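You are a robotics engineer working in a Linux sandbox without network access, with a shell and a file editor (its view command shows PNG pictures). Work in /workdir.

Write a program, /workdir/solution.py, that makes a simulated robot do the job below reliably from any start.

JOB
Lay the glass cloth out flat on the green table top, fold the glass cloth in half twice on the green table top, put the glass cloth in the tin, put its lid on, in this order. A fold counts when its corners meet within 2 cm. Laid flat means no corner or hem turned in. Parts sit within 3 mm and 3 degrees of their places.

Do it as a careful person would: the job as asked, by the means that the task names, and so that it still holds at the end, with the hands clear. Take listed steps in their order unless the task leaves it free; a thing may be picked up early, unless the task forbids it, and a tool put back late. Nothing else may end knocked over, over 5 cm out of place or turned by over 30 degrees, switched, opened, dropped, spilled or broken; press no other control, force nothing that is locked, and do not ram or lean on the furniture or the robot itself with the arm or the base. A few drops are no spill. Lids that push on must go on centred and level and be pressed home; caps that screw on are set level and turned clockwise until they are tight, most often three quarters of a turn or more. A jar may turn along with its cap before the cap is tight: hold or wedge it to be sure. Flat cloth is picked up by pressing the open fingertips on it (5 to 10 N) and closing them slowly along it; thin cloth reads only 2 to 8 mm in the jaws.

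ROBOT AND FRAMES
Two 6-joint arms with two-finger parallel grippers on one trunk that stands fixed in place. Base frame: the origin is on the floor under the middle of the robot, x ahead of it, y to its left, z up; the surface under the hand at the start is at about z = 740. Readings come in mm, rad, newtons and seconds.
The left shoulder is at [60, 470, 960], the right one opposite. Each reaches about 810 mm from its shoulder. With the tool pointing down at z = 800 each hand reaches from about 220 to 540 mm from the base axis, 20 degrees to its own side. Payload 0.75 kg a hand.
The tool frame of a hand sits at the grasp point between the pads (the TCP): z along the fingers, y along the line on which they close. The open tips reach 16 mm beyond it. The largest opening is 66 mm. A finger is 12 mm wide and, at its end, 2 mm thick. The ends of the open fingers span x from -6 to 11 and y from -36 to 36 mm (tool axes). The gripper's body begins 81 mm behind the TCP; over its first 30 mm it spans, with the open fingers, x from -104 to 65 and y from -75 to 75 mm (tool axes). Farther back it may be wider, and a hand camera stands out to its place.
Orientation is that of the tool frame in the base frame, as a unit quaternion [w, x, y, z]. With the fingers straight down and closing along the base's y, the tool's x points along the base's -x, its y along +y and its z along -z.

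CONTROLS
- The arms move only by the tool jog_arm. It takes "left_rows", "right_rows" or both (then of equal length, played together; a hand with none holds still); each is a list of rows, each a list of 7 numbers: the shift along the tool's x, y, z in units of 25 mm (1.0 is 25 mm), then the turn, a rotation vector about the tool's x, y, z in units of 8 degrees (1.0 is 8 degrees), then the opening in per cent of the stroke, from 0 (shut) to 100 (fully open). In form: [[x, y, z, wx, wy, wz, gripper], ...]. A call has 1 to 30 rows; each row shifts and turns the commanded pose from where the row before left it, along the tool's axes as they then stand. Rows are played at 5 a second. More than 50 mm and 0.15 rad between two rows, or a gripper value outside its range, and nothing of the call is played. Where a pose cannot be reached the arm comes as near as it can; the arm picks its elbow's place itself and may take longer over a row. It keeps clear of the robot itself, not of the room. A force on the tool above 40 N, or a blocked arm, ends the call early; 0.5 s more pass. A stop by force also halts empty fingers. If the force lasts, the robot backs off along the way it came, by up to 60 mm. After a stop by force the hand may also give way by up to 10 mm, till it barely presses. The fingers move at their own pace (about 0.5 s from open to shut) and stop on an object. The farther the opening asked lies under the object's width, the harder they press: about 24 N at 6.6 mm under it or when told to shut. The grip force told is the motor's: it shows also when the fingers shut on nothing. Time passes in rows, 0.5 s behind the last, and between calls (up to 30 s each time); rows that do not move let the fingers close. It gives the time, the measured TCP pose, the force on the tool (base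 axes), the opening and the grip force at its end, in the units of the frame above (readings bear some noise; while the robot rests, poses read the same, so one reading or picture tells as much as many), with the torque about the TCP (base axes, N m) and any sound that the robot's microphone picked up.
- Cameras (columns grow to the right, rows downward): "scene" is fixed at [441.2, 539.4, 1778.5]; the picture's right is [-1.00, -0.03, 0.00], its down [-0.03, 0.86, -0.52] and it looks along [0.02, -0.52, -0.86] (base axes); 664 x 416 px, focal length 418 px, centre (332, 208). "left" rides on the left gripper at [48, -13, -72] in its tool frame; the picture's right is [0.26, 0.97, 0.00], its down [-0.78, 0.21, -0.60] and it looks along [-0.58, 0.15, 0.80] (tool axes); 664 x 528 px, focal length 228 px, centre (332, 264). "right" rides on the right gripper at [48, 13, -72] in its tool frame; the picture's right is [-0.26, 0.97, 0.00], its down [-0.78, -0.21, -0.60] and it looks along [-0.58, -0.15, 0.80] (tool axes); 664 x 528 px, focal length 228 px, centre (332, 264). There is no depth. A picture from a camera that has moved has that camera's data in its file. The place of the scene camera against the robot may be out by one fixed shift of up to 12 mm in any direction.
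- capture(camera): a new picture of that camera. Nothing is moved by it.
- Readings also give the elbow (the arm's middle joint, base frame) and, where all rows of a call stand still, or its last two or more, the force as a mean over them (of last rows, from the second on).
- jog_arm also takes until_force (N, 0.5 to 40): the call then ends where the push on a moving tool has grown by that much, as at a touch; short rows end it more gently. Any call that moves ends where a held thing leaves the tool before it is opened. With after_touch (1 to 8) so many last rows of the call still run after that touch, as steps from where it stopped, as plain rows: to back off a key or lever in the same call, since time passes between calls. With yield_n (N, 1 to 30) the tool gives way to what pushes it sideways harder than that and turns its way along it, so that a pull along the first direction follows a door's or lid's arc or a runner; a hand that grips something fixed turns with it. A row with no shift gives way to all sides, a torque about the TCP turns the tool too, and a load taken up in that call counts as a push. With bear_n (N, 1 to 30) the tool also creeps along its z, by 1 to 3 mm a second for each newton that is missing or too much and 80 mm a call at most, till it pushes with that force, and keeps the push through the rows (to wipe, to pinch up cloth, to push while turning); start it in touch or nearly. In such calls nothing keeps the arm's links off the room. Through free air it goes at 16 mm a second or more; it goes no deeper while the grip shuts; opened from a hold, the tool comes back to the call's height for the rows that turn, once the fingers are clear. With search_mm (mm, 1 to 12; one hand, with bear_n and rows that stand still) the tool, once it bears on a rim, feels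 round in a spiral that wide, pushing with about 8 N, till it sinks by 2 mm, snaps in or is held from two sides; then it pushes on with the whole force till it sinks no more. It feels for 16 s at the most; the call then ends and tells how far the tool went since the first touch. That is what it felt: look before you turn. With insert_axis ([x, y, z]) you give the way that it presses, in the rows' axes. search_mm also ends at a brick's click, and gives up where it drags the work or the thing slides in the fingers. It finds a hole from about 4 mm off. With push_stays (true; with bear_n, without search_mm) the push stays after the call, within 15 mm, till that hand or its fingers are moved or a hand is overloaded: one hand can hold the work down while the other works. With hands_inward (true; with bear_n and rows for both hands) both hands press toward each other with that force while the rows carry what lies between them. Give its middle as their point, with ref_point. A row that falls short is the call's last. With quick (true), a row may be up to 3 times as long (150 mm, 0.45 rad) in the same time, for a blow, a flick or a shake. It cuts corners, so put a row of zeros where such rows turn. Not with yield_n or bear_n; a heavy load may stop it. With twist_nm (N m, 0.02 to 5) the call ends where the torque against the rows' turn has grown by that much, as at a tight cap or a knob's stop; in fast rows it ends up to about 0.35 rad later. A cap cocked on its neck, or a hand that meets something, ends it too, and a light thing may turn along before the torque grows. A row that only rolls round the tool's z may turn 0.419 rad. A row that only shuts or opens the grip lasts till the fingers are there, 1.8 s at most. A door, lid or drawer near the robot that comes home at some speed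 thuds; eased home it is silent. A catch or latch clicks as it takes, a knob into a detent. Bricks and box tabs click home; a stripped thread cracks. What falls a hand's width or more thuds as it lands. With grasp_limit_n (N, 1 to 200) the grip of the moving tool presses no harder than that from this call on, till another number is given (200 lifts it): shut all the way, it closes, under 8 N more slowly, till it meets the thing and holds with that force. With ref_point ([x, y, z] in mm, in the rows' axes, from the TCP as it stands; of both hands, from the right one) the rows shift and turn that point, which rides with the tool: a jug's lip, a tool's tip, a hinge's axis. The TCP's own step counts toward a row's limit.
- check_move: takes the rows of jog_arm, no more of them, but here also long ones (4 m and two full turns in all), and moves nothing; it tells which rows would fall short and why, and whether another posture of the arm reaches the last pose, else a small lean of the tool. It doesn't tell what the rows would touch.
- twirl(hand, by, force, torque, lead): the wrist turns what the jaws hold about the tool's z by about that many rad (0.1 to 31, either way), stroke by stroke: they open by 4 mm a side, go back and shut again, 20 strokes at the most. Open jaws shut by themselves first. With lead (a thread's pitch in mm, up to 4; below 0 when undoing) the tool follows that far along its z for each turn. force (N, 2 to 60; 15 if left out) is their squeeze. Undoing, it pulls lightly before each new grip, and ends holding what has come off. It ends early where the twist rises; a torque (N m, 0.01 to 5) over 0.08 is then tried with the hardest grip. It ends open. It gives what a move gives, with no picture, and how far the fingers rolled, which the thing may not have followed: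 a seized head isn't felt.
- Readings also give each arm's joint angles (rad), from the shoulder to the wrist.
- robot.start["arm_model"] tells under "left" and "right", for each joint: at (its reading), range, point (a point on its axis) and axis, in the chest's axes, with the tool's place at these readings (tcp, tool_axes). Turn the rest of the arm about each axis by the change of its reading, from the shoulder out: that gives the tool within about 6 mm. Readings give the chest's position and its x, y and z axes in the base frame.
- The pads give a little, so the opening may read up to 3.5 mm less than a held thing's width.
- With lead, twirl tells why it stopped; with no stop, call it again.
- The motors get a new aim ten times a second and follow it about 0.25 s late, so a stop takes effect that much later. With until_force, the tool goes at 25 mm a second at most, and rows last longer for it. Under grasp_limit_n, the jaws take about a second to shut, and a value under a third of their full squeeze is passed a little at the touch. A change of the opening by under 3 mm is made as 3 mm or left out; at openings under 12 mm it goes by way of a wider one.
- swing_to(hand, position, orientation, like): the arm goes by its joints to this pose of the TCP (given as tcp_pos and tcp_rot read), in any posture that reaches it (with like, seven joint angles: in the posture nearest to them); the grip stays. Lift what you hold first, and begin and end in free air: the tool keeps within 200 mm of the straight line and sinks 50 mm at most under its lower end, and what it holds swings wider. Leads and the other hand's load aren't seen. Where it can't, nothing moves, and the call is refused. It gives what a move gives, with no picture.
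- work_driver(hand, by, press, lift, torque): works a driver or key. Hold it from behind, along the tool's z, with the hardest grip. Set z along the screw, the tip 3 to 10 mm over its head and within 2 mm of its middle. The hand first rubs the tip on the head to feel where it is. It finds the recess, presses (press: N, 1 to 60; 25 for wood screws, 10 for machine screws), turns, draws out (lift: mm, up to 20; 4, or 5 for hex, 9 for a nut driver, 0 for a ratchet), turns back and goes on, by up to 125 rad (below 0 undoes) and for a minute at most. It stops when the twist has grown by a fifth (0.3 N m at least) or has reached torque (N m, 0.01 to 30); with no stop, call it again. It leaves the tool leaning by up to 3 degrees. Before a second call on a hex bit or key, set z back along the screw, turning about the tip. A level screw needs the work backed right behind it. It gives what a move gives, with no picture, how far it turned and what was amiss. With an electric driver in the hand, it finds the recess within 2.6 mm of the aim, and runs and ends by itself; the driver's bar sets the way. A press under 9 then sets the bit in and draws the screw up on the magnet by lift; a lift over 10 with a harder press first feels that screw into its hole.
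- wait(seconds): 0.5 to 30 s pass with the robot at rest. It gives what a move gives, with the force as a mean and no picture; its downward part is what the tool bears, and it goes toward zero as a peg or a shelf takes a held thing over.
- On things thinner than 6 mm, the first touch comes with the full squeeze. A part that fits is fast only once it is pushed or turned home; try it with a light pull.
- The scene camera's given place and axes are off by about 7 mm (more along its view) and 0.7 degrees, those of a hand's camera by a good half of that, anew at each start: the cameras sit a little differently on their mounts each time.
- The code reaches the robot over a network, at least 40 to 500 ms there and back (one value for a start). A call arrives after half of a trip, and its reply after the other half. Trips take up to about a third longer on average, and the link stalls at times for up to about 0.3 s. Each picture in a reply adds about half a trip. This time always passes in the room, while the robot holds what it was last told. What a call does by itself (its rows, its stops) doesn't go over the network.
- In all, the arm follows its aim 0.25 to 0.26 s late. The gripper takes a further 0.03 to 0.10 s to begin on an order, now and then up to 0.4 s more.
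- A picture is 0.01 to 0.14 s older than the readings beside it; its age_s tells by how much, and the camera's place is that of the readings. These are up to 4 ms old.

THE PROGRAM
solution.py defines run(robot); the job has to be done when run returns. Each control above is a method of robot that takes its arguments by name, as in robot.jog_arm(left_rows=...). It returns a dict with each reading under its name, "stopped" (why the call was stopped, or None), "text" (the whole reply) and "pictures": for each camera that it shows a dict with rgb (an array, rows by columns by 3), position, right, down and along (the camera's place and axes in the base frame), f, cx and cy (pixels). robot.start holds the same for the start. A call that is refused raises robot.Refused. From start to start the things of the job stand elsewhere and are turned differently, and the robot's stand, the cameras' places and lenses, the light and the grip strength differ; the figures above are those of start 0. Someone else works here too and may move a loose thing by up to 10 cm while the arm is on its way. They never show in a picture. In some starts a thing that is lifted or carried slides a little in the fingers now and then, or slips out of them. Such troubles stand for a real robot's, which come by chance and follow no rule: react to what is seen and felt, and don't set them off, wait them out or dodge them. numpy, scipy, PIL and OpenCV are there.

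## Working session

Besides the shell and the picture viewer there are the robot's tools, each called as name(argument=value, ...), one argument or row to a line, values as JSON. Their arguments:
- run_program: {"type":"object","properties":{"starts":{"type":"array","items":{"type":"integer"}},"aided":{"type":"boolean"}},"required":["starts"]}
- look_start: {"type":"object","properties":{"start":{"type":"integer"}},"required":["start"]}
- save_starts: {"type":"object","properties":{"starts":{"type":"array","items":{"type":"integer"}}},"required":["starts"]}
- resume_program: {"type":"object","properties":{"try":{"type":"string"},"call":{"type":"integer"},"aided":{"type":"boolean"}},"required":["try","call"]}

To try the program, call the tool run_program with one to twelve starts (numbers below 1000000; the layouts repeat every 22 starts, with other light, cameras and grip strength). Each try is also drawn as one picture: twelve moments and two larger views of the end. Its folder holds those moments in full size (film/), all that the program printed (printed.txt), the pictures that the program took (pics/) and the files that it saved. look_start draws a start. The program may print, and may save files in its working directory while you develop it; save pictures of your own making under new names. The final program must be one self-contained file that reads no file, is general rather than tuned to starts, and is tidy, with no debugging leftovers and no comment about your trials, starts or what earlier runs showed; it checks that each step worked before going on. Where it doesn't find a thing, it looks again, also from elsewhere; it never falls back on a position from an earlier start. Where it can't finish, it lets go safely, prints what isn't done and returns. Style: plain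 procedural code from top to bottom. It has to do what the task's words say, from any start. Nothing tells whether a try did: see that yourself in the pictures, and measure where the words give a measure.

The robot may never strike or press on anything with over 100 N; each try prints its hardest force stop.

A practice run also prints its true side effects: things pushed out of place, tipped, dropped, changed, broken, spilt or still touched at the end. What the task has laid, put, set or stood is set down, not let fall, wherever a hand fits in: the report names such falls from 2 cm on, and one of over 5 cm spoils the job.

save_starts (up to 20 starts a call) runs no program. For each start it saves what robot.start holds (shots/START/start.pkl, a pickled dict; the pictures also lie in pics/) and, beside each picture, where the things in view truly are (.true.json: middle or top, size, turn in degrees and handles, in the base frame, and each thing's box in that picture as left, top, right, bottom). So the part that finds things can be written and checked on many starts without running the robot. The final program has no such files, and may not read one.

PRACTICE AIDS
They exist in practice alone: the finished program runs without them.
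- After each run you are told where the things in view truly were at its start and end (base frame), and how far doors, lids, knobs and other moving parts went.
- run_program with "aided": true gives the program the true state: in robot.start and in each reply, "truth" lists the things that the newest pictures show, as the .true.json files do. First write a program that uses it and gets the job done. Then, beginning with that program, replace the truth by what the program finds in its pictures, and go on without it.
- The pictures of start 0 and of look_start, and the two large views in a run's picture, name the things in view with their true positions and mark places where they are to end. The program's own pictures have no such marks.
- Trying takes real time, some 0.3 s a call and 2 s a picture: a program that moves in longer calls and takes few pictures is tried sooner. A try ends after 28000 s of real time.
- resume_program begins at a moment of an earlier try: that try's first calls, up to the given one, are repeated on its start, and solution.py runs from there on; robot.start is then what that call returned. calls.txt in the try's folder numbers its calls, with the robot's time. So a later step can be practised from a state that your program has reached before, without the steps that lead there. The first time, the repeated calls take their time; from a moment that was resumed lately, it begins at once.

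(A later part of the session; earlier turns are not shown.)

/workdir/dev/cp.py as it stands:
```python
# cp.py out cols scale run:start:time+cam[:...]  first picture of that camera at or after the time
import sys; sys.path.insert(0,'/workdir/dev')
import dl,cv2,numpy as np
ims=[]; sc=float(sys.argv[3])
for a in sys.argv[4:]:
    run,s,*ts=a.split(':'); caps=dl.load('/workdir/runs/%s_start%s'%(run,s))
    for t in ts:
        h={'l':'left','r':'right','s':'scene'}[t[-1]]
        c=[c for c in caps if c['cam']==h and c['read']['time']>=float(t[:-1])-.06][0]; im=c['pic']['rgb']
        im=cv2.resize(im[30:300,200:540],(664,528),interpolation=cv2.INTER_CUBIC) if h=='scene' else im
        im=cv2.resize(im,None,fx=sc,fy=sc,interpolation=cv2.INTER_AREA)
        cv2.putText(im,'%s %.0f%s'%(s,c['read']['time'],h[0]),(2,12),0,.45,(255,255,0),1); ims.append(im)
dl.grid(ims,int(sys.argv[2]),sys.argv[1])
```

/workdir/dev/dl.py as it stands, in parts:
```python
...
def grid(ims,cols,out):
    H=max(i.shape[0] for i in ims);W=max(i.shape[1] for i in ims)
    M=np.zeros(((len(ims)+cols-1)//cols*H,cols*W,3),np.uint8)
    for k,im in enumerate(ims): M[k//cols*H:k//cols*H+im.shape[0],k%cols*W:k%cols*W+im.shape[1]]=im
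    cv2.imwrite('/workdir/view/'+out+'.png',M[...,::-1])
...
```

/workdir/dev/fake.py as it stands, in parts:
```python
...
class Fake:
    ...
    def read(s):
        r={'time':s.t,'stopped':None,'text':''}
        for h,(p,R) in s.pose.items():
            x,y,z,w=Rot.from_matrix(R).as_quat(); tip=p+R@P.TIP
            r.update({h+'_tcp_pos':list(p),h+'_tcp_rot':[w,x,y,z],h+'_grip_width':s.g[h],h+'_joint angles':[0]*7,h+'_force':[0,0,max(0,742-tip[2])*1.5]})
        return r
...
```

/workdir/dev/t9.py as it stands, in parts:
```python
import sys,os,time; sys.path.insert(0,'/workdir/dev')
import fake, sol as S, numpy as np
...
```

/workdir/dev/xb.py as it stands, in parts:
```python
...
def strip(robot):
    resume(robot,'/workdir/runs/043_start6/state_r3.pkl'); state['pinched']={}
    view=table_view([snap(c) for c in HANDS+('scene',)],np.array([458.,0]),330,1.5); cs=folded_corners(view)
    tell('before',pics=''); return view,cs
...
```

```bash
cd /workdir; cat > dev/f3.py <<'E'
import sys,re,glob,numpy as np
for run in sys.argv[1:]:
  for f in sorted(glob.glob('runs/%s_start*/log.txt'%run),key=lambda f:int(f.split('start')[1].split('/')[0])):
    L=open(f).read().split('\n'); armed=False
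    for i,l in enumerate(L):
        if ' TRUE taken ' in l and 'grips' in L[i+1] and 'ENDS' not in L[i+1]:
            armed=True; g=L[i+1].split('grips')[1]; 
            back=[x for x in L[max(0,i-90):i]]
            j=max(k for k,x in enumerate(back) if 'ROUND' in x) if any('ROUND' in x for x in back) else 0
            st=[x.split()[2] for x in back[j:] if ' stripe ' in x]; fl=[x for x in back[j:] if 'flat?' in x]
            c0=np.array(re.findall(r'-?\d+',l[l.index('(('):]),float).reshape(4,3)
            em=sum('EMPTY' in x for x in back[j:])
        if armed and ' TRUE NOW ' in l:
            armed=False
            c=np.array(re.findall(r'-?\d+',l[l.index('(('):]),float).reshape(4,3)
            o=np.argsort(c[:,1]); out=[]
            for pr in (o[2:],o[:2]):
                a,b=sorted(pr,key=lambda k:c0[k,0])   # near, far before
                d=c[b]-c[a]; out.append('d(far-near) %4.0f %4.0f %3.0f |%3.0f|'%(*d,np.linalg.norm(d)))
            print(f.split('/')[1][:3],f.split('start')[1][:2].strip('/').rjust(2),l.split()[0].rjust(6),' L',out[0],' R',out[1],'g',g,'E' if em else '',' st',' '.join(st[-4:]),'| miss',fl[0].split('] [')[1] if fl and '] [' in fl[0] else '')
E
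python3 dev/f3.py 054 050 049 048
```

```text
054 42  226.3  L d(far-near)   -3    3  -2 |  5|  R d(far-near)   -1   -4  -5 |  6| g  (2.30 2.30) 341.7   st 4.0 1.50 -3.5 -0.50 | miss 7.8 1.98 1.14 -0.43
054 43  293.1  L d(far-near)  -17   -7  -1 | 18|  R d(far-near)   -2  -12 -17 | 21| g  (2.40 2.40) 337.9   st 2.50 1.50 4.0 -2.50 | miss 3.5 8.1 1.31 10.8
054 44  248.6  L d(far-near)    2    4  -6 |  7|  R d(far-near)   -1   -1 -10 | 10| g  (2.20 2.20) 338.5   st -2.00 6.0 2.00 -0.50 | miss 6.7 5.3 5.6 0.81
054 45  160.5  L d(far-near)  -21  -10  -2 | 23|  R d(far-near)   -2  -11  -4 | 12| g  (2.30 2.30) 330.9   st -5.0 -8.5 2.00 1.00 | miss 3.7 0.81 4.2 4.4
054 45  280.1  L d(far-near)  -22  -16   3 | 27|  R d(far-near)   -1  -13  -1 | 13| g  (2.30 2.30) 332.3   st 0.50 -4.0 0.00 2.50 | miss 1.77 5.3 5.2 2.72
054 46  271.0  L d(far-near)    0    0  -7 |  7|  R d(far-near)  -11   -9 -15 | 21| g  (2.20 3.0) 336.9   st 5.0 -1.50 0.00 1.00 | miss 5.7 11.0 1.01 3.5
054 47  254.2  L d(far-near)   -6    8   6 | 12|  R d(far-near)  -16    6 -16 | 23| g  (2.20 2.20) 333.1   st 7.5 3.00 0.00 1.50 | miss 7.9 11.6 8.2 7.8
054 47  514.0  L d(far-near)  -25   27 -16 | 40|  R d(far-near)   -5    3  -9 | 11| g  (2.20 2.20) 336.0   st -3.00 -3.5 -0.50 0.50 | miss 0.55 4.8 3.4 5.4
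054 48  518.6  L d(far-near)    1    3 -16 | 16|  R d(far-near)   -3   -1  -2 |  4| g  (2.20 2.20) 336.3   st 3.5 -3.00 -4.5 -3.00 | miss 6.7 4.7 2.50 14.3
054 49  249.8  L d(far-near)    1   11  -4 | 12|  R d(far-near)   -1    1  -9 |  9| g  (2.60 2.40) 336.4   st -3.5 -7.0 -1.50 0.50 | miss 6.8 9.9 7.3 -3.2
054 57  263.3  L d(far-near)    0    2  -2 |  3|  R d(far-near)   -4   -4 -17 | 18| g  (2.30 2.70) 330.7 E  st 1.00 1.50 15.0 -2.50 | miss 12.5 7.3 1.73 8.6
054 58  286.1  L d(far-near)   -4    8 -12 | 15|  R d(far-near)   -1    0  -2 |  2| g  (2.20 2.20) 338.7   st 4.5 -6.5 0.50 1.00 | miss 8.1 8.0 9.3 2.73
054 60  593.6  L d(far-near)   -3    3  -7 |  8|  R d(far-near)    2    9 -10 | 14| g  (2.40 2.70) 334.4   st -4.5 -2.00 1.00 1.00 | miss 4.2 7.2 8.9 3.6
050 27  539.8  L d(far-near)    1   -5  -9 | 10|  R d(far-near)    1    6  -2 |  6| g  (2.90 2.30) 342.5   st 2.50 3.00 1.50 -1.00 | miss 9.8 1.31 7.3 13.1
050 29  284.5  L d(far-near)   -1   -1  -5 |  5|  R d(far-near)    0   -1  -5 |  5| g  (2.20 2.90) 338.8   st 5.5 -2.00 2.00 1.50 | miss 6.0 4.0 4.9 5.2
050 30  228.0  L d(far-near)   -4    2  -5 |  7|  R d(far-near)   -9   -6 -14 | 18| g  (2.20 2.20) 334.6   st 1.00 3.00 1.50 -1.00 | miss 9.4 10.0 7.2 6.8
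050 30  567.0  L d(far-near)    0    5 -11 | 12|  R d(far-near)    2    4  -3 |  5| g  (2.20 2.20) 338.1   st -9.0 -4.5 -1.00 -1.50 | miss 8.9 -0.93 7.3 5.2
050 33  440.4  L d(far-near)    4    4  -1 |  6|  R d(far-near)    3    8 -10 | 13| g  (2.90 2.40) 338.3   st -3.5 -9.5 2.00 2.00 | miss 4.5 7.8 12.5 10.6
050 34  158.0  L d(far-near)    0    2  -7 |  7|  R d(far-near)    0   -4  -4 |  6| g  (2.90 2.20) 345.7   st -10.5 -6.0 2.00 0.50 | miss 6.3 6.8 4.2 5.0
050 35  246.0  L d(far-near)    2   -3  -2 |  4|  R d(far-near)   -3   -6 -12 | 14| g  (2.30 2.30) 336.6   st 1.50 -3.00 2.00 0.50 | miss 3.2 6.3 4.4 5.8
050 36  270.7  L d(far-near)   -5    3 -12 | 13|  R d(far-near)    0   -3  -2 |  4| g  (2.30 2.10) 338.9   st -4.0 -1.50 -4.0 -3.00 | miss 7.3 6.1 6.5 3.7
050 37  238.3  L d(far-near)    1    2 -11 | 11|  R d(far-near)    4    6  -2 |  7| g  (2.20 2.30) 339.4   st 2.50 -3.5 -2.50 1.50 | miss 4.2 0.85 8.8 6.4
050 38  399.7  L d(far-near)   -2    4  -7 |  8|  R d(far-near)    1    4  -6 |  7| g  (2.40 2.40) 334.1   st 5.0 6.5 -2.00 -1.50 | miss 1.34 -0.41 17.6 8.7
050 39  181.6  L d(far-near)   -2   -2  -2 |  3|  R d(far-near)   -2   -6  -4 |  7| g  (2.30 2.30) 331.0   st -1.50 3.00 0.50 1.00 | miss 5.3 6.4 -1.15 6.7
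050 40  490.9  L d(far-near)   -1    8  -1 |  8|  R d(far-near)    5   -1  -7 |  9| g  (2.20 2.90) 327.7 E  st 3.00 1.00 -18.0 2.00 | miss 3.9 5.4 5.4 3.5
050 41  194.8  L d(far-near)    0   -2  -2 |  3|  R d(far-near)   -3   -7  -1 |  8| g  (2.30 2.60) 340.6   st 2.00 -3.5 1.00 0.00 | miss 3.8 5.5 4.1 3.6
049  0  199.6  L d(far-near)    1    1  -8 |  8|  R d(far-near)   -6   -4 -13 | 15| g  (2.30 2.30) 341.5   st 4.0 -0.50 2.50 2.50 | miss 6.1 4.7 2.10 1.39
049  1  224.7  L d(far-near)   -1   -2  -2 |  3|  R d(far-near)   -3   -2  -3 |  5| g  (2.30 2.30) 341.2   st -0.50 0.00 1.50 1.00 | miss 2.88 6.3 -0.64 4.7
049  2  286.1  L d(far-near)    2   -5  -6 |  8|  R d(far-near)   -9   -9 -16 | 20| g  (2.20 2.40) 342.4   st -1.00 -0.50 2.00 2.50 | miss 2.72 12.1 4.0 11.6
049  3  229.2  L d(far-near)   -1    0  -2 |  2|  R d(far-near)   -2    3  -5 |  6| g  (2.30 1.70) 336.1   st 3.00 -3.00 -2.00 -1.00 | miss 5.5 4.5 5.9 9.0
049  4  349.4  L d(far-near)  -12    3  -3 | 13|  R d(far-near)    3    1  -3 |  4| g  (2.40 2.40) 339.0   st -4.0 3.00 -2.50 -2.00 | miss 14.1 1.66 6.0 6.1
049  5  239.9  L d(far-near)    2    0  -6 |  6|  R d(far-near)    1   -1  -2 |  2| g  (2.30 3.0) 343.2   st -6.0 3.5 -0.50 -1.00 | miss 0.38 -2.28 3.5 5.6
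049  6  206.5  L d(far-near)    4    4  -1 |  6|  R d(far-near)    1    4  -8 |  9| g  (2.50 2.50) 339.0   st -1.00 -3.5 -1.50 2.00 | miss 2.24 4.8 6.3 6.5
049  7  203.2  L d(far-near)    4    5  -3 |  7|  R d(far-near)  -15    4  -2 | 16| g  (2.30 2.00) 336.8   st -4.5 3.00 1.50 -1.50 | miss 0.67 0.67 5.0 10.7
049  8  218.8  L d(far-near)   -3    4   0 |  5|  R d(far-near)    0    0  -3 |  3| g  (2.40 2.80) 336.7   st -2.00 -0.50 1.00 0.50 | miss 7.9 0.33 -0.53 5.5
049  9  235.1  L d(far-near)    0   -6  -2 |  6|  R d(far-near)   -2   -6  -5 |  8| g  (2.40 2.40) 340.0   st 2.50 3.5 0.50 -2.50 | miss 4.7 8.3 -2.22 8.3
049 10  217.6  L d(far-near)    2    2  -5 |  6|  R d(far-near)   -2    0  -7 |  7| g  (2.20 2.20) 341.9   st -2.00 -3.5 1.00 2.50 | miss 9.1 1.25 1.12 8.8
048  0  262.0  L d(far-near)    0    2  -4 |  4|  R d(far-near)   -1    1  -3 |  3| g  (2.70 2.30) 342.8   st -1.50 -1.00 2.50 0.50 | miss 1.71 2.52 7.6 5.4
048  1  201.7  L d(far-near)  -13   -9  -5 | 17|  R d(far-near)    0   -6  -4 |  7| g  (2.30 2.30) 341.0   st -1.00 -2.50 1.50 1.00 | miss 4.7 2.23 3.4 4.2
048  2  389.1  L d(far-near)    1   -5  -4 |  6|  R d(far-near)  -17  -33  -8 | 38| g  (2.80 2.80) 338.2   st 1.50 3.00 -3.00 -2.00 | miss 3.3 11.4 4.3 9.0
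048  3  219.3  L d(far-near)   -3  -13   3 | 14|  R d(far-near)   30  -17  -1 | 34| g  (2.30 2.90) 328.0 E  st -1.50 21.0 -4.0 -0.50 | miss 5.3 10.5 2.82 3.4
048  3  302.6  L d(far-near)    1   -2  -2 |  3|  R d(far-near)   -2   -2  -5 |  6| g  (2.30 2.30) 335.3   st 2.50 2.00 3.00 -2.00 | miss 0.71 3.9 3.3 8.3
048  4  351.0  L d(far-near)   -1    0  -2 |  2|  R d(far-near)    0    0  -2 |  2| g  (2.40 2.40) 338.6   st 6.0 -3.5 1.50 1.50 | miss 9.0 1.89 7.3 3.6
048  6  255.7  L d(far-near)    0    1  -6 |  6|  R d(far-near)   -5   -8  -3 | 10| g  (2.50 2.50) 340.6   st -1.50 -1.50 1.00 2.00 | miss -0.28 13.4 7.3 5.8
048  7  246.9  L d(far-near)    0   -2  -2 |  3|  R d(far-near)    0   -1  -2 |  2| g  (2.30 2.30) 337.7   st 0.00 0.00 1.00 -0.50 | miss 2.42 1.54 3.0 4.3
048  8  192.5  L d(far-near)   -3    1  -2 |  4|  R d(far-near)   -2   -9 -13 | 16| g  (2.20 2.40) 341.8   st 0.00 0.00 2.00 1.50 | miss 8.5 7.0 -0.89 7.6
048  9  271.1  L d(far-near)   -1   -1  -1 |  2|  R d(far-near)   -3   -2  -5 |  6| g  (2.40 2.40) 333.7   st 4.0 2.00 1.50 1.50 | miss 4.1 6.1 0.48 7.3
048 10  219.0  L d(far-near)    3    4   1 |  5|  R d(far-near)   -3    4  -1 |  5| g  (2.20 2.20) 343.5   st -3.5 1.50 3.5 -1.50 | miss 7.1 0.89 6.7 10.2
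048 11  208.7  L d(far-near)    0    4  -3 |  5|  R d(far-near)    3    1  -7 |  8| g  (2.20 2.20) 341.8   st -5.0 -5.5 0.00 1.50 | miss 7.7 -0.28 5.1 3.8
048 13  219.8  L d(far-near)    1   -8  -4 |  9|  R d(far-near)   -4  -10 -11 | 15| g  (4.2 2.40) 328.1 E  st 11.5 0.50 16.5 1.00 | miss -1.73 4.5 4.3 7.4
```

```bash
cd /workdir; cat > dev/rr.py <<'E'
# rr.py cols run:start:roundidx,... -> plan pictures of rounds
import sys,glob,cv2,numpy as np; sys.path.insert(0,'/workdir/dev'); import dl
ims=[]
for a in sys.argv[2:]:
    run,s,ks=a.split(':'); fs=sorted(glob.glob('/workdir/runs/%s_start%s/d*_round.png'%(run,s)))
    for k in (range(len(fs)) if ks=='all' else map(int,ks.split(','))):
        im=cv2.imread(fs[k])[35:295,35:295,::-1].copy(); im=cv2.resize(im,(330,330),interpolation=cv2.INTER_CUBIC); cv2.putText(im,'%s r%d'%(s,k),(2,12),0,.45,(255,255,0),1); ims.append(im)
dl.grid(ims,int(sys.argv[1]),'a')
E
python3 dev/rr.py 4 054:43:5,6 054:45:2,3,5,6 054:47:5,6,12,13 054:46:5,6 054:57:5,6 054:48:12,13
```

```text
(no output)
```

View /workdir/view/a.png

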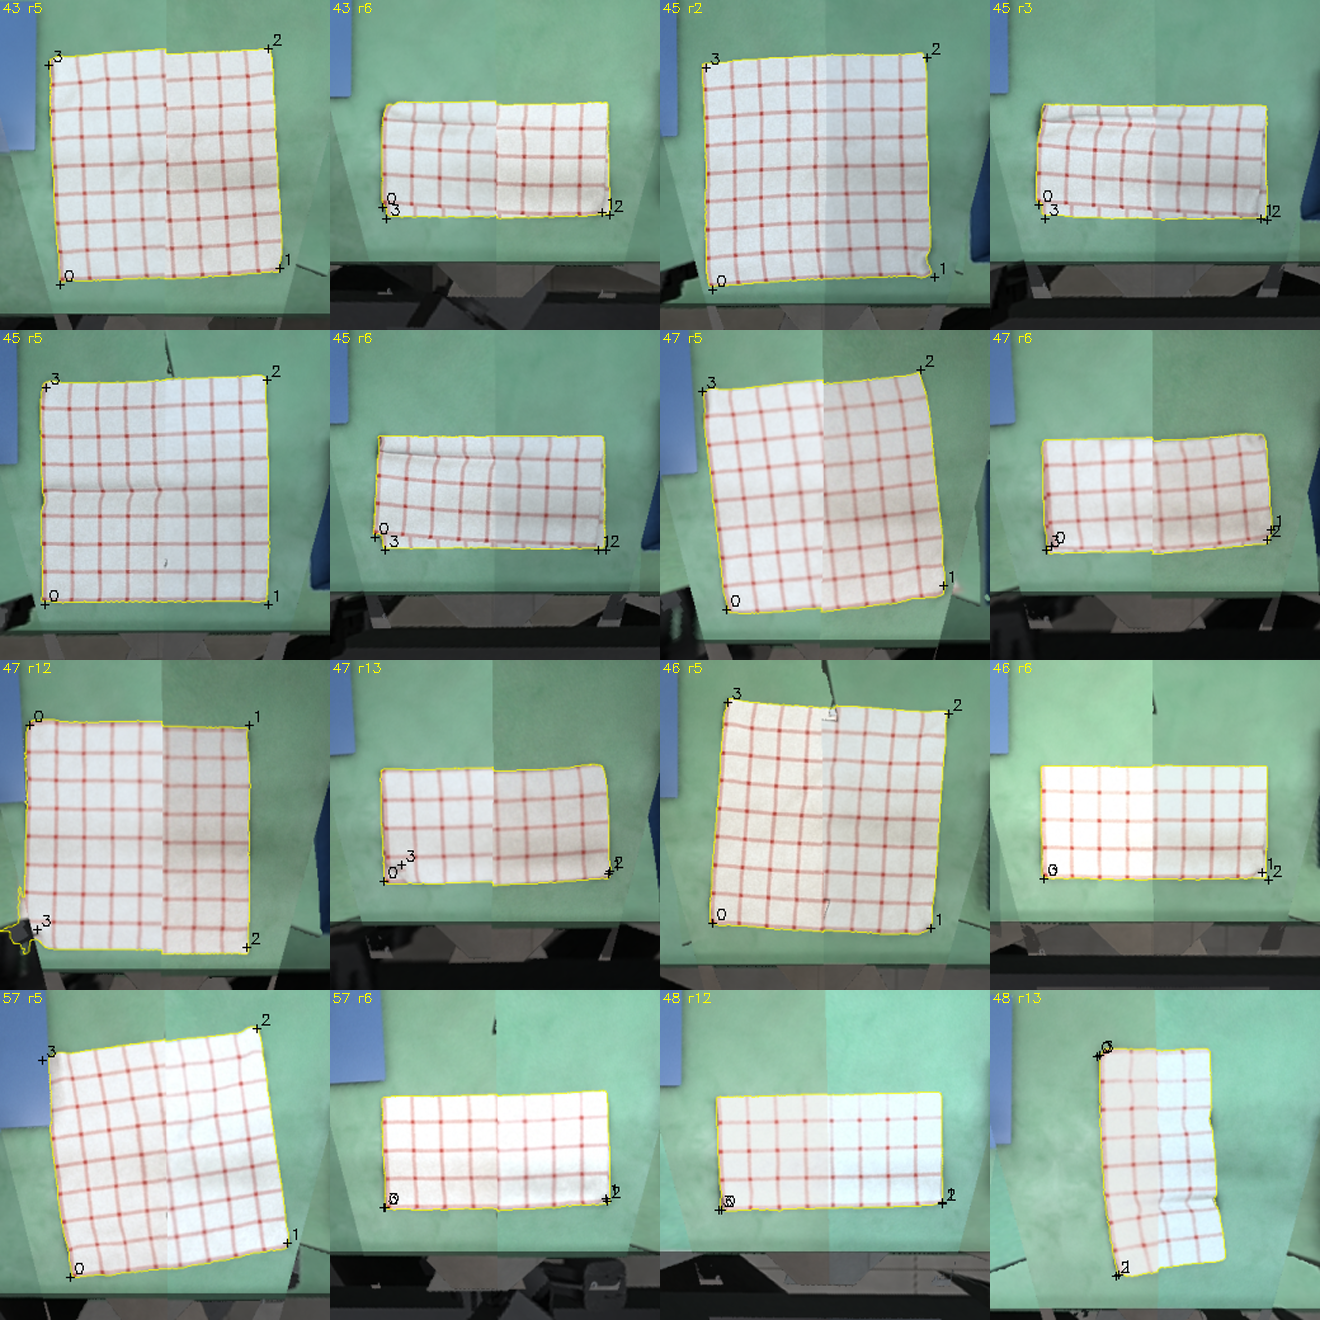

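```bash
cd /workdir; awk '$1>123 && $1<161' runs/054_start45/log.txt | grep -vE "STATE|PAIRS|corner|stripe|landing" | cut -c1-170 | tail -32; echo; awk '$1>205 && $1<227' runs/054_start42/log.txt | grep -E " \. |closed|lifted" | cut -c1-170 | tail -18
```

```text
133.7   . r [437.4 -151.8 741.3] lag [2.02 3.2 7.6] hd 91 tl 0 ro -1 F [-1.10 0.30 13.9] g 22.7 w448
134.7   . l [425.8 168.9 742.1] lag [4.5 -1.12 7.9] hd -89 tl 0 ro 1 F [-0.60 0.80 16.6] g 13.0 w451
134.7   . r [437.6 -151.9 741.3] lag [2.23 3.1 7.6] hd 91 tl 0 ro -1 F [-1.20 -1.00 14.9] g 13.1 w451
140.5   . l [425.6 168.3 742.0] lag [4.3 -1.71 7.8] hd -89 tl 1 ro 1 F [-0.40 1.10 17.4] g 4.3 w469
140.5   . r [438.7 -151.9 741.3] lag [3.3 3.1 7.6] hd 91 tl 0 ro -1 F [-1.40 -1.30 13.8] g 4.7 w469
140.5 closed left=([1.05 1.00 2.03] 4.3) right=([-0.17 0.18 1.28] 4.7)
142.1   . l [418.3 173.9 743.1] lag [-6.3 6.6 -10.9] hd -89 tl -1 ro -1 F [-0.50 0.90 0.10] g 2.30 w476
142.1   . r [430.9 -156.8 741.6] lag [-8.0 -4.7 -12.4] hd 91 tl -1 ro 1 F [-1.00 -1.40 0.30] g 2.30 w476
142.1 lifted (2.30 2.30)
142.1 TRUE taken open 0.89 top 759.0 ((276 187 742) (271 -166 741) (589 -163 747) (574 190 742))
142.1 grips (2.30 2.30) 330.9
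149.1   . l [265.1 166.7 846.5] lag [-4.5 1.24 -5.5] hd -92 tl -0 ro -0 F [-2.40 2.80 -0.80] g 2.30 w510
149.1   . r [262.2 -169.3 848.6] lag [-7.5 -3.9 -3.4] hd 88 tl -0 ro 0 F [-3.6 -2.90 -0.60] g 2.30 w510
152.3   . l [454.1 168.2 742.7] lag [-5.5 2.79 -8.3] hd -91 tl 5 ro -31 F [-0.90 0.70 1.20] g 2.30 w529
152.3   . r [451.4 -166.9 743.9] lag [-8.3 -1.44 -7.1] hd 88 tl 3 ro 31 F [-8.6 -4.1 2.10] g 2.30 w529
153.1   . l [454.6 168.0 742.4] lag [-5.1 2.58 -10.1] hd -91 tl 5 ro -31 F [-1.10 -0.40 1.10] g 2.30 w534
153.1   . r [452.5 -166.6 744.3] lag [-7.2 -1.12 -8.1] hd 88 tl 3 ro 31 F [-9.6 -4.1 2.10] g 2.30 w534
157.1   . l [445.0 165.5 757.7] lag [-14.7 0.04 5.2] hd -92 tl 5 ro -33 F [-12.9 7.5 19.6] g 61.9 w546
157.1   . r [444.9 -163.1 757.5] lag [-14.8 2.30 5.0] hd 89 tl 3 ro 33 F [-11.4 -5.5 18.1] g 62.3 w546
158.4   . l [445.8 173.2 808.9] lag [-5.9 1.67 -21.1] hd -92 tl 5 ro -32 F [8.6 -4.5 -2.60] g 66.1 w549
158.4   . r [446.9 -171.1 811.5] lag [-4.8 0.41 -18.5] hd 88 tl 3 ro 31 F [8.7 5.1 -2.70] g 66.1 w549
160.5   . l [376.6 186.2 1001.7] lag [1.92 0.79 -12.7] hd -90 tl 14 ro -1 F [4.8 -3.7 1.50] g 66.1 w551
160.5   . r [377.8 -186.2 1004.0] lag [3.2 -0.82 -10.4] hd 90 tl 14 ro 1 F [5.0 3.5 1.80] g 66.1 w551
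160.5 TRUE survey open 0.50 top 762.0 ((312 184 743) (290 -166 745) (288 -177 741) (291 174 741))
160.5 ROUND 1 2 area 0.53
160.5 TRUE NOW open 0.50 top 762.0 ((312 184 743) (290 -166 745) (288 -177 741) (291 174 741))
160.5 folded? ([355.6 176.6 367.3 179.3] [0.89 4.0 13.9 4.9] [0.97 2.38 2.59 1.28])
160.5 TRUE chk open 0.50 top 762.0 ((312 184 743) (290 -166 745) (288 -177 741) (291 174 741))
160.5 JUDGE 1 False 23.3
160.5 flat? ()
160.5 flat? ()
160.5 options ((-104.8 [298.1 178.0] [292.4 -173.4]) (24.2 [292.4 -173.4] [467.0 -175.2]) (24.4 [467.0 -175.2] [292.4 -173.4]))

206.9   . l [422.7 166.3 743.3] lag [4.0 -4.0 9.0] hd -89 tl 1 ro 1 F [0.70 -0.60 9.2] g 4.9 w628
206.9   . r [429.7 -169.4 739.7] lag [6.1 5.7 9.9] hd 91 tl 1 ro -1 F [-0.90 -0.60 6.7] g 3.6 w628
206.9 closed left=([0.77 -1.28 3.3] 4.9) right=([0.67 1.33 -0.33] 3.6)
208.9   . l [416.6 169.5 747.1] lag [-5.3 1.94 -6.9] hd -89 tl -0 ro -1 F [-0.30 -0.40 -2.20] g 2.30 w638
208.9   . r [425.1 -172.1 745.7] lag [-3.9 -1.37 -8.3] hd 91 tl -1 ro 1 F [-1.70 1.20 -2.40] g 2.30 w638
208.9 lifted (2.30 2.30)
216.2   . l [259.5 169.3 854.8] lag [-1.87 -1.59 2.84] hd -90 tl 1 ro 1 F [-3.0 1.70 -0.70] g 2.30 w682
216.2   . r [259.5 -172.1 854.1] lag [-1.89 -1.25 2.08] hd 90 tl 0 ro -1 F [-3.1 -2.60 -0.50] g 2.30 w682
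219.5   . l [448.8 168.2 753.3] lag [-2.53 -2.71 2.31] hd -90 tl 1 ro -30 F [-8.1 4.8 2.20] g 2.30 w707
219.5   . r [452.9 -168.1 751.8] lag [1.50 2.75 0.78] hd 90 tl -0 ro 30 F [-8.4 -6.0 1.90] g 2.30 w707
220.5   . l [448.9 168.2 754.4] lag [-2.45 -2.69 1.92] hd -91 tl 1 ro -30 F [-9.0 4.6 1.60] g 2.30 w712
220.5   . r [453.2 -168.2 751.6] lag [1.80 2.65 -0.92] hd 90 tl -0 ro 30 F [0.60 1.00 0.70] g 2.30 w712
222.2   . l [443.3 168.0 760.4] lag [-8.1 -2.90 7.9] hd -91 tl 0 ro -31 F [-10.4 4.6 10.8] g 63.4 w723
222.2   . r [447.0 -167.6 755.3] lag [-4.4 3.3 2.76] hd 90 tl -1 ro 32 F [-6.2 -3.1 8.8] g 63.7 w723
223.9   . l [442.4 174.7 822.1] lag [-0.98 -2.23 -7.9] hd -91 tl 0 ro -31 F [7.1 -3.3 -1.60] g 65.8 w726
223.9   . r [444.3 -174.1 820.4] lag [0.88 2.87 -9.6] hd 90 tl -1 ro 31 F [9.0 5.4 -2.10] g 66.0 w726
226.3   . l [368.5 184.9 1009.7] lag [2.15 -0.53 -4.6] hd -90 tl 15 ro -0 F [5.4 -3.1 1.30] g 65.8 w729
226.3   . r [371.3 -187.0 1012.6] lag [4.9 -1.56 -1.77] hd 90 tl 15 ro 0 F [5.6 2.80 1.40] g 66.0 w729
```

```bash
cd /workdir; python3 dev/cp.py a 2 1.0 054:45:160l:280l 054:43:293l:293r
```

```text
(no output)
```

View /workdir/view/a.png

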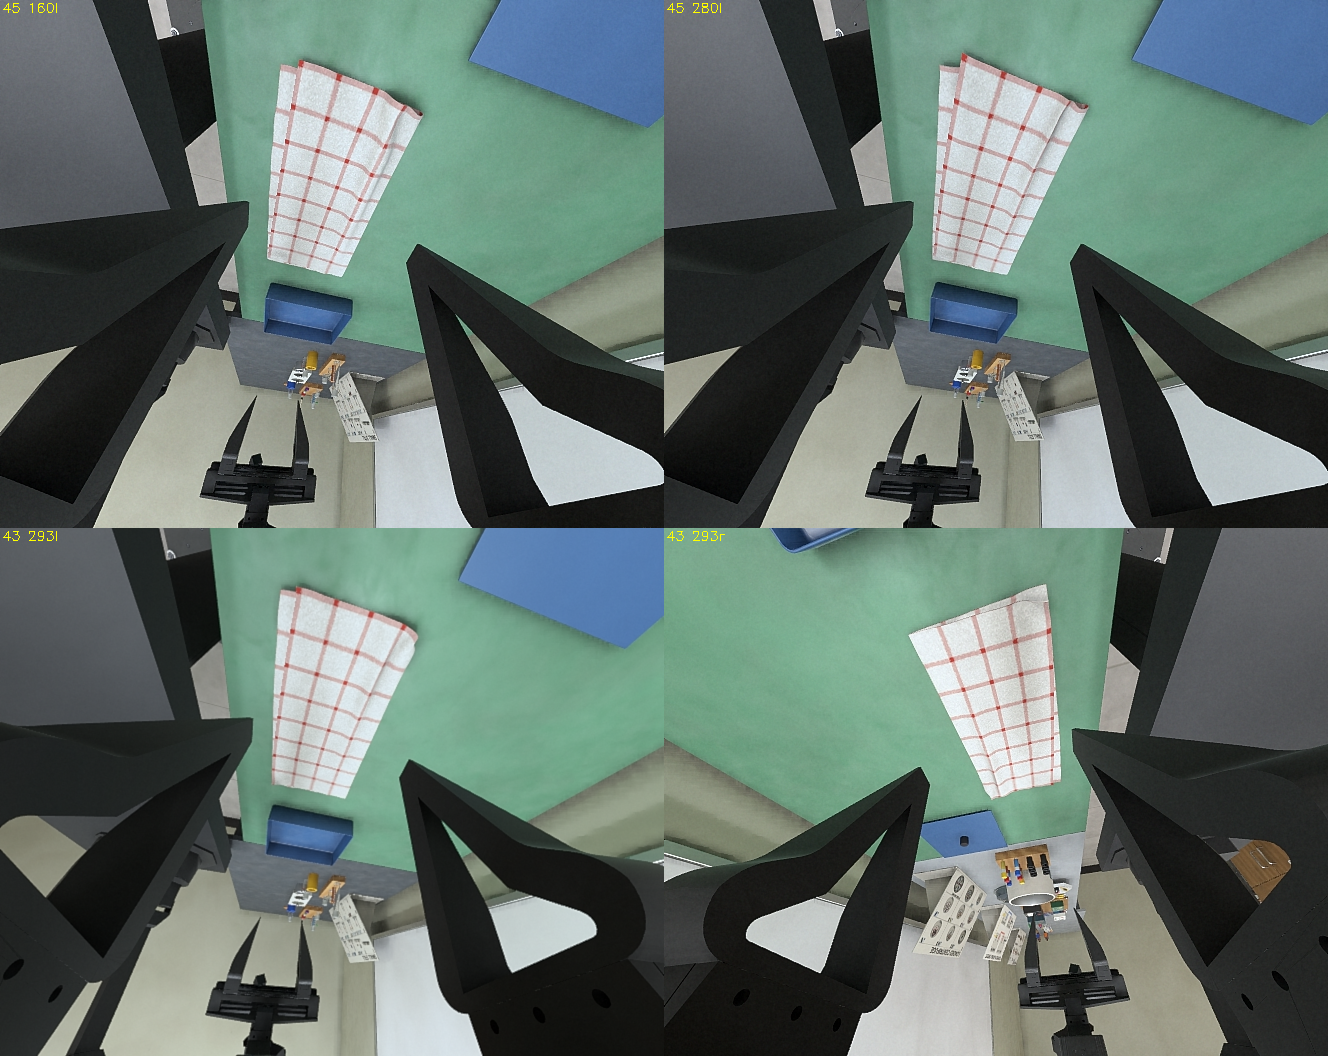

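```bash
cd /workdir; cat > dev/f4.py <<'E'
import sys,re,glob,numpy as np
rows=[]
for run in sys.argv[1:]:
  for f in sorted(glob.glob('runs/%s_start*/log.txt'%run),key=lambda f:int(f.split('start')[1].split('/')[0])):
    L=open(f).read().split('\n'); armed=None
    for i,l in enumerate(L):
        if ' TRUE taken ' in l and 'grips' in L[i+1] and 'ENDS' not in L[i+1]:
            armed=i; c0=np.array(re.findall(r'-?\d+',l[l.index('(('):]),float).reshape(4,3); span=float(L[i+1].split()[-1])
            cl=[x for x in L[i-12:i] if ' closed ' in x][-1]
        if armed and ' TRUE NOW ' in l:
            c=np.array(re.findall(r'-?\d+',l[l.index('(('):]),float).reshape(4,3); top=float(l.split('top')[1].split()[0])
            o=np.argsort(c[:,1])
            for h,pr in (('l',o[2:]),('r',o[:2])):
                a,b=sorted(pr,key=lambda k:c0[k,0]); d=c[b]-c[a]
                tr=[x for x in L[armed:i] if '  . '+h in x]
                P=[np.array(re.findall(r'-?\d+\.?\d*',x.split('[')[1].split(']')[0]),float) for x in tr]
                G=[float(x.split(' g ')[1].split()[0]) for x in tr]
                k=[j for j,g in enumerate(G) if g>30]
                if not k: continue
                k=k[0]; m=re.search({'l':'left','r':'right'}[h]+r'=\(\[[^\]]*\] ([\d.]+)',cl)
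                rows.append((P[k-1][2]-740,f.split('/')[1],h,d,top,span,float(m.group(1)) if m else 0,c0[a,2]-740,c0[b,2]-740, c0[b,0]-c0[a,0]))
            armed=None
rows.sort(key=lambda r:r[0])
for r in rows:
    if abs(r[3][0])>8 or np.linalg.norm(r[3])>15: print('z %4.1f'%r[0],r[1],r[2],r[3],'top',r[4],'span',r[5],'closed',r[6],'z0',r[7],r[8],'len',r[9])
z=np.array([r[0] for r in rows]); e=np.array([r[3] for r in rows])
for lo,hi in((0,5),(5,8),(8,11),(11,14),(14,30)):
    m=(z>=lo)&(z<hi); print(lo,hi,m.sum(),e[m].mean(0).round(1),np.abs(e[m]).mean(0).round(1))
z0=np.array([r[7] for r in rows]); print('near corner height before vs dz after'); 
for lo,hi in((0,2.5),(2.5,5),(5,9),(9,40)):
    m=(z0>=lo)&(z0<hi); print(lo,hi,m.sum(),e[m].mean(0).round(1),np.linalg.norm(e[m],axis=1).mean().round(1))
E
python3 dev/f4.py 054 050 049 048
```

```text
z  2.0 048_start8 r [ -2.  -9. -13.] top 754.0 span 341.8 closed 5.0 z0 11.0 7.0 len 319.0
z  2.4 054_start45 l [-21. -10.  -2.] top 762.0 span 330.9 closed 4.3 z0 2.0 2.0 len 298.0
z  2.7 054_start45 l [-22. -16.   3.] top 756.0 span 332.3 closed 2.3 z0 1.0 1.0 len 291.0
z  3.1 054_start48 l [  1.   3. -16.] top 757.0 span 336.3 closed 2.2 z0 12.0 22.0 len 303.0
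z  3.7 054_start46 r [-11.  -9. -15.] top 759.0 span 336.9 closed 3.0 z0 15.0 2.0 len 309.0
z  4.6 049_start7 r [-15.   4.  -2.] top 758.0 span 336.8 closed 5.0 z0 3.0 7.0 len 298.0
z  5.8 054_start47 l [-25.  27. -16.] top 757.0 span 336.0 closed 5.2 z0 15.0 15.0 len 292.0
z 11.3 050_start30 r [ -9.  -6. -14.] top 759.0 span 334.6 closed 5.6 z0 17.0 1.0 len 313.0
z 11.4 049_start2 r [ -9.  -9. -16.] top 759.0 span 342.4 closed 5.2 z0 12.0 6.0 len 308.0
z 11.5 048_start3 r [ 30. -17.  -1.] top 755.0 span 328.0 closed 3.2 z0 5.0 1.0 len 279.0
z 12.2 054_start47 r [-16.   6. -16.] top 757.0 span 333.1 closed 4.1 z0 16.0 5.0 len 304.0
z 12.4 054_start57 r [ -4.  -4. -17.] top 758.0 span 330.7 closed 2.9 z0 11.0 8.0 len 306.0
z 12.6 048_start1 l [-13.  -9.  -5.] top 759.0 span 341.0 closed 5.9 z0 1.0 1.0 len 294.0
z 12.9 048_start13 r [ -4. -10. -11.] top 756.0 span 328.1 closed 0 z0 9.0 7.0 len 316.0
z 13.4 054_start43 l [-17.  -7.  -1.] top 759.0 span 337.9 closed 2.4 z0 4.0 2.0 len 278.0
z 14.0 049_start4 l [-12.   3.  -3.] top 754.0 span 339.0 closed 5.2 z0 4.0 1.0 len 308.0
z 14.1 054_start43 r [ -2. -12. -17.] top 759.0 span 337.9 closed 2.4 z0 16.0 5.0 len 314.0
z 14.4 048_start2 r [-17. -33.  -8.] top 755.0 span 338.2 closed 2.8 z0 13.0 4.0 len 301.0
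0 5 22 [-3.8 -1.7 -4.8] [4.4 5.5 5.6]
5 8 9 [-3.3  3.9 -6. ] [4.  5.4 6. ]
8 11 11 [-0.5  0.1 -3.7] [1.7 4.3 3.7]
11 14 47 [-1.  -1.5 -5.3] [3.9 4.4 5.5]
14 30 11 [-3.8 -3.  -7.3] [4.5 6.5 7.3]
near corner height before vs dz after
0 2.5 44 [-1.6 -0.4 -2.2] 7.0
2.5 5 16 [-3.4 -0.7 -4. ] 8.5
5 9 17 [ 2.5 -1.2 -5.5] 8.7
9 40 23 [ -5.3  -2.3 -11.9] 16.3
```

```bash
cd /workdir; awk '$1>122 && $1<143' runs/054_start45/log.txt | grep -E "TRUE NOW|flat|landing|pressed|stripe|closed|taken|  \. l" | cut -c1-150 | tail -28; echo; awk '$1>235 && $1<275' runs/054_start43/log.txt | grep -E "TRUE NOW|flat|landing|pressed|stripe|closed|taken|  \. l" | cut -c1-150 | tail -40
```

```text
123.3 TRUE NOW open 0.98 top 752.0 ((244 179 742) (264 -172 741) (610 -160 747) (595 189 742))
123.3 flat? ([354.5 350.9 349.3 354.0] [3.7 0.81 4.2 4.4] [1.69 1.04 2.68 1.78])
126.2   . l [427.8 178.0 813.5] lag [-0.95 1.20 -1.51] hd -89 tl -0 ro -0 F [0.60 -0.50 2.10] g 65.5 w425
126.2 stripe -5.0 19.4 3.6
126.2 stripe -8.5 17.9 2.67
128.0   . l [423.2 177.5 750.3] lag [-0.70 5.1 -2.72] hd -89 tl -0 ro -0 F [1.40 -0.10 2.00] g 43.6 w430
130.0   . l [419.6 173.6 746.4] lag [-5.0 6.3 -6.6] hd -89 tl -1 ro -1 F [-2.80 2.50 1.90] g 43.6 w433
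130.0 landing left=[-4.3 1.21 6.4] right=[-2.21 -1.45 6.9]
131.6   . l [424.8 169.7 741.6] lag [3.5 -0.29 6.7] hd -89 tl 0 ro 0 F [-0.80 1.30 16.2] g 43.4 w438
131.6 pressed left=([0.28 2.42 1.64] 13.3) right=([-1.82 0.10 1.19] 14.7)
131.6 stripe 2.00 20.5 3.5
131.6 stripe 1.00 19.6 3.7
133.7   . l [425.5 169.4 742.1] lag [4.2 -0.62 7.9] hd -89 tl 0 ro 1 F [-0.90 1.40 15.4] g 22.5 w448
134.7   . l [425.8 168.9 742.1] lag [4.5 -1.12 7.9] hd -89 tl 0 ro 1 F [-0.60 0.80 16.6] g 13.0 w451
140.5   . l [425.6 168.3 742.0] lag [4.3 -1.71 7.8] hd -89 tl 1 ro 1 F [-0.40 1.10 17.4] g 4.3 w469
140.5 closed left=([1.05 1.00 2.03] 4.3) right=([-0.17 0.18 1.28] 4.7)
142.1   . l [418.3 173.9 743.1] lag [-6.3 6.6 -10.9] hd -89 tl -1 ro -1 F [-0.50 0.90 0.10] g 2.30 w476
142.1 TRUE taken open 0.89 top 759.0 ((276 187 742) (271 -166 741) (589 -163 747) (574 190 742))

236.5   . l [453.9 208.2 1008.5] lag [0.67 1.64 -5.9] hd -89 tl 15 ro -0 F [6.1 -3.1 -0.10] g 63.7 w684
236.5 TRUE NOW open 1.00 top 756.0 ((264 187 743) (290 -161 756) (637 -142 745) (611 205 742))
236.5 flat? ([355.9 352.8 353.3 361.0] [3.5 8.1 1.31 10.8] [2.21 1.10 4.8 2.28])
240.9   . l [447.9 183.8 818.0] lag [-1.69 -2.34 2.97] hd -87 tl 1 ro 0 F [-2.50 2.70 0.50] g 63.7 w695
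240.9 stripe -2.50 19.2 3.2
240.9 stripe 2.50 17.5 2.48
243.8   . l [449.7 186.7 758.2] lag [2.69 -2.04 5.2] hd -87 tl 1 ro 0 F [0.70 0.00 2.70] g 42.6 w701
246.0   . l [448.0 187.3 758.3] lag [3.7 -3.5 5.3] hd -87 tl 1 ro 0 F [0.50 0.30 1.70] g 42.6 w704
246.0 landing left=[0.98 -1.43 18.3] right=[-0.71 -0.66 19.9]
247.8   . l [446.2 188.5 744.3] lag [5.3 -4.7 9.4] hd -87 tl 1 ro 1 F [0.70 0.10 11.4] g 42.9 w708
247.8 pressed left=([1.89 -2.23 4.3] 8.0) right=([-4.8 2.72 2.16] 0.23)
249.5   . l [446.2 188.5 744.3] lag [5.4 -4.8 9.4] hd -87 tl 1 ro 1 F [1.10 0.90 10.5] g 42.7 w716
249.5 pressed left=([1.91 -2.26 4.3] 8.0) right=([-5.1 2.22 0.15] 7.7)
249.5 stripe 1.50 20.3 3.4
249.5 stripe 4.0 18.6 3.1
253.0 landing left=[-0.88 -0.22 4.4] right=[-0.05 -2.50 16.7]
254.8 pressed right=([-4.7 2.94 1.35] 0.15)
256.5 pressed right=([-4.4 2.98 0.12] 8.7)
256.5 stripe -2.50 18.8 3.2
264.8   . l [444.5 186.5 744.3] lag [3.6 -6.8 10.1] hd -87 tl 1 ro 1 F [0.50 0.10 10.3] g 22.4 w788
266.6   . l [444.9 186.2 744.4] lag [4.1 -7.1 10.2] hd -87 tl 1 ro 1 F [-0.40 -0.90 8.7] g 14.1 w797
268.0   . l [445.0 186.1 744.5] lag [4.2 -7.2 10.3] hd -87 tl 1 ro 1 F [-2.50 1.20 8.7] g 2.40 w805
268.0 closed left=([0.72 -4.7 4.5] 2.40) right=([-4.9 2.76 0.03] 2.40)
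270.0   . l [439.5 189.1 747.3] lag [-4.8 -1.65 -6.7] hd -87 tl 0 ro -1 F [2.50 -3.1 -3.1] g 2.40 w816
270.0 TRUE taken open 0.85 top 765.0 ((315 202 744) (302 -146 756) (616 -145 745) (593 204 742))
```

```bash
cd /workdir; for s in 42 43 44 45 46 47 48 49 57 58; do echo "== $s"; grep -E "ENDS (taken|laid|up|pressed|brushed|done)|stroke|strip " runs/054_start$s/log.txt | tail -9 | grep -vE "ENDS (pressed|brushed)"| sed -e 's/ENDS //; s/ ref.*g (/ g(/' | cut -c7-150; done
```

```text
== 42
strip 353.8 -3.6 (0.42 0.63) (7.5 0.66)
taken l top (-6 12 -3) (-6 11 1) low (319 26 -6) (321 31 -8) hp 4 lp 6 max 328 xy 328 tip (0 0 0) g(6.0 6.5)
laid l top (-50 0 14) (-49 0 18) low (-1 -2 3) (1 2 1) hp 4 lp 6 max 53 xy 51 tip (-45 -13 18) g(4.4 4.4)
up l top (-14 -8 25) (-8 -8 23) low (-1 -2 3) (1 2 1) hp 6 lp 4 max 30 xy 18 tip (-17 -10 54) g(28.6 28.3)
stroke left 70.0 8.1
stroke right 64.4 3.6
done l top (-3 -4 17) (1 -5 14) low (-1 -1 3) (1 1 1) hp 5 lp 3 max 17 xy 6 tip (-29 26 85) g(64.7 61.6)
== 43
strip 353.4 0.66 (4.0 0.64) (1.03 0.66)
taken l top (-7 7 -3) (-7 5 26) low (305 8 0) (297 25 -1) hp 29 lp 19 max 313 xy 312 tip (0 0 0) g(3.0 2.60)
laid l top (-58 2 14) (-43 -2 37) low (4 -8 9) (-4 8 9) hp 28 lp 19 max 63 xy 63 tip (-51 -7 18) g(3.0 2.60)
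up l top (-20 0 24) (2 4 3) low (4 -8 4) (-4 8 3) hp 31 lp 18 max 32 xy 25 tip (-26 -8 61) g(28.0 27.5)
stroke left 79.5 15.6
stroke right 74.4 11.0
done l top (-8 0 19) (2 4 3) low (4 -8 4) (-4 8 3) hp 19 lp 18 max 21 xy 18 tip (-32 33 83) g(65.1 65.3)
== 44
strip 353.0 -3.7 (0.23 0.66) (5.9 0.64)
taken l top (-6 7 7) (-4 3 27) low (313 14 -1) (318 12 -7) hp 20 lp 8 max 324 xy 324 tip (0 0 0) g(3.7 5.9)
laid l top (-47 -8 21) (-35 -8 37) low (-2 0 8) (2 0 1) hp 20 lp 8 max 53 xy 49 tip (-45 -17 17) g(3.7 5.6)
up l top (-6 -7 21) (2 -8 4) low (-2 1 6) (2 -1 1) hp 18 lp 6 max 22 xy 9 tip (-19 -16 58) g(27.6 27.6)
stroke left 70.8 6.1
stroke right 73.5 12.5
done l top (1 -5 12) (4 -9 4) low (-1 1 6) (1 -1 1) hp 9 lp 6 max 12 xy 11 tip (-30 19 86) g(64.8 64.8)
== 45
strip 351.5 -0.69 (4.0 0.61) (7.2 0.65)
taken l top (-5 12 20) (-4 12 13) low (315 24 0) (298 45 5) hp 7 lp 27 max 321 xy 320 tip (0 0 0) g(4.1 4.7)
laid l top (-40 0 34) (-46 3 27) low (8 -11 6) (-8 11 9) hp 10 lp 28 max 60 xy 56 tip (-49 -8 16) g(3.1 4.3)
up l top (-8 1 11) (-30 7 6) low (8 -11 3) (-8 11 7) hp 23 lp 27 max 42 xy 42 tip (-30 -1 43) g(28.1 28.4)
stroke left 79.7 15.1
stroke right 81.2 16.5
done l top (-8 0 5) (-4 1 7) low (10 -11 3) (-10 11 4) hp 4 lp 29 max 29 xy 29 tip (-27 27 71) g(65.0 64.4)
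== 46
strip 348.1 -2.64 (-1.45 0.63) (8.2 0.66)
taken l top (-3 14 1) (-2 12 29) low (312 33 4) (313 33 -2) hp 28 lp 6 max 317 xy 317 tip (0 0 0) g(3.5 3.0)
laid l top (-46 -4 17) (-28 -6 39) low (0 0 7) (0 0 1) hp 28 lp 6 max 49 xy 46 tip (-41 -18 17) g(3.5 3.0)
up l top (-20 -10 25) (1 -4 6) low (0 0 6) (0 0 1) hp 29 lp 5 max 33 xy 22 tip (-19 -11 46) g(27.5 28.0)
stroke left 69.8 6.1
stroke right 62.8 -1.14
done l top (-7 -2 19) (2 -4 4) low (0 0 3) (0 0 1) hp 18 lp 2 max 20 xy 9 tip (-32 23 73) g(65.5 59.8)
== 47
strip 343.3 0.25 (-1.71 0.67) (5.0 0.57)
taken l top (-1 12 2) (0 6 23) low (306 31 -4) (279 5 13) hp 22 lp 41 max 308 xy 308 tip (0 0 0) g(2.20 10.7)
laid l top (-47 13 18) (-36 12 33) low (13 13 1) (-13 -13 18) hp 19 lp 41 max 62 xy 60 tip (-47 0 17) g(2.20 10.7)
up l top (-48 14 21) (-18 7 46) low (12 13 1) (-12 -13 18) hp 40 lp 40 max 63 xy 60 tip (-30 8 49) g(28.1 27.8)
stroke left 76.2 9.3
stroke right 68.3 4.6
done l top (-34 14 13) (8 23 5) low (12 16 1) (-12 -16 7) hp 44 lp 40 max 48 xy 46 tip (-34 45 77) g(62.5 65.1)
== 48
strip 347.3 -7.1 (2.61 0.65) (14.2 0.67)
taken l top (-2 8 7) (-1 14 0) low (314 52 12) (319 48 -3) hp 9 lp 16 max 324 xy 323 tip (0 0 0) g(3.4 6.2)
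laid l top (-44 -7 22) (-46 -2 15) low (-2 1 18) (2 -1 1) hp 9 lp 18 max 51 xy 49 tip (-47 -16 17) g(3.4 5.7)
up l top (-16 -5 17) (-36 0 22) low (-1 1 12) (1 -1 1) hp 21 lp 11 max 43 xy 37 tip (-26 -13 48) g(28.3 27.9)
stroke left 70.7 6.1
stroke right 63.1 0.13
done l top (-14 -6 15) (-20 1 18) low (-1 1 10) (1 -1 1) hp 10 lp 9 max 27 xy 21 tip (-35 15 73) g(64.5 59.8)
== 49
strip 354.9 2.05 (4.5 0.63) (0.94 0.65)
taken r top (1 10 11) (3 10 1) low (307 6 5) (308 7 -3) hp 10 lp 8 max 307 xy 307 tip (0 0 0) g(2.70 4.4)
laid r top (-52 -10 28) (-57 -10 19) low (0 0 16) (0 0 7) hp 10 lp 9 max 59 xy 58 tip (-58 -20 18) g(2.60 4.2)
up r top (-31 -10 26) (-49 -6 17) low (0 0 15) (0 0 7) hp 21 lp 8 max 50 xy 49 tip (-33 -16 60) g(27.5 28.2)
stroke left 63.0 2.55
stroke right 65.9 2.91
done r top (-24 -10 19) (-44 -10 14) low (0 0 15) (0 0 7) hp 22 lp 8 max 47 xy 46 tip (-38 14 85) g(63.1 59.7)
== 57
strip 341.7 -1.46 (-0.47 0.65) (11.7 0.66)
taken l top (-2 16 -2) (-1 15 28) low (307 41 -4) (309 40 -6) hp 30 lp 3 max 313 xy 312 tip (0 0 0) g(2.90 4.2)
laid l top (-50 -6 15) (-33 -6 39) low (-1 0 3) (1 0 1) hp 29 lp 3 max 53 xy 51 tip (-48 -23 18) g(2.90 4.0)
up l top (-42 2 26) (-12 -6 47) low (0 0 3) (0 0 1) hp 38 lp 2 max 50 xy 43 tip (-25 -17 48) g(27.7 27.9)
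stroke left 88.7 25.1
stroke right 60.0 1.81
done l top (-24 10 19) (18 10 1) low (0 0 2) (0 0 1) hp 47 lp 2 max 47 xy 43 tip (-35 12 73) g(64.4 57.2)
== 58
strip 336.6 4.3 (4.3 0.65) (4.0 0.65)
taken l top (1 19 1) (1 17 0) low (311 33 -6) (303 28 6) hp 2 lp 15 max 310 xy 310 tip (0 0 0) g(2.60 3.5)
laid l top (-34 6 14) (-34 4 14) low (4 2 1) (-4 -2 13) hp 2 lp 15 max 40 xy 38 tip (-37 -12 16) g(2.50 3.4)
up l top (-20 9 18) (-30 8 13) low (4 3 1) (-4 -3 13) hp 11 lp 15 max 36 xy 34 tip (-17 -11 45) g(28.6 28.3)
stroke left 69.7 4.7
stroke right 62.1 -2.57
done l top (-10 8 15) (-30 6 13) low (2 2 1) (-2 -2 10) hp 19 lp 10 max 33 xy 31 tip (-35 26 71) g(64.7 59.2)
```

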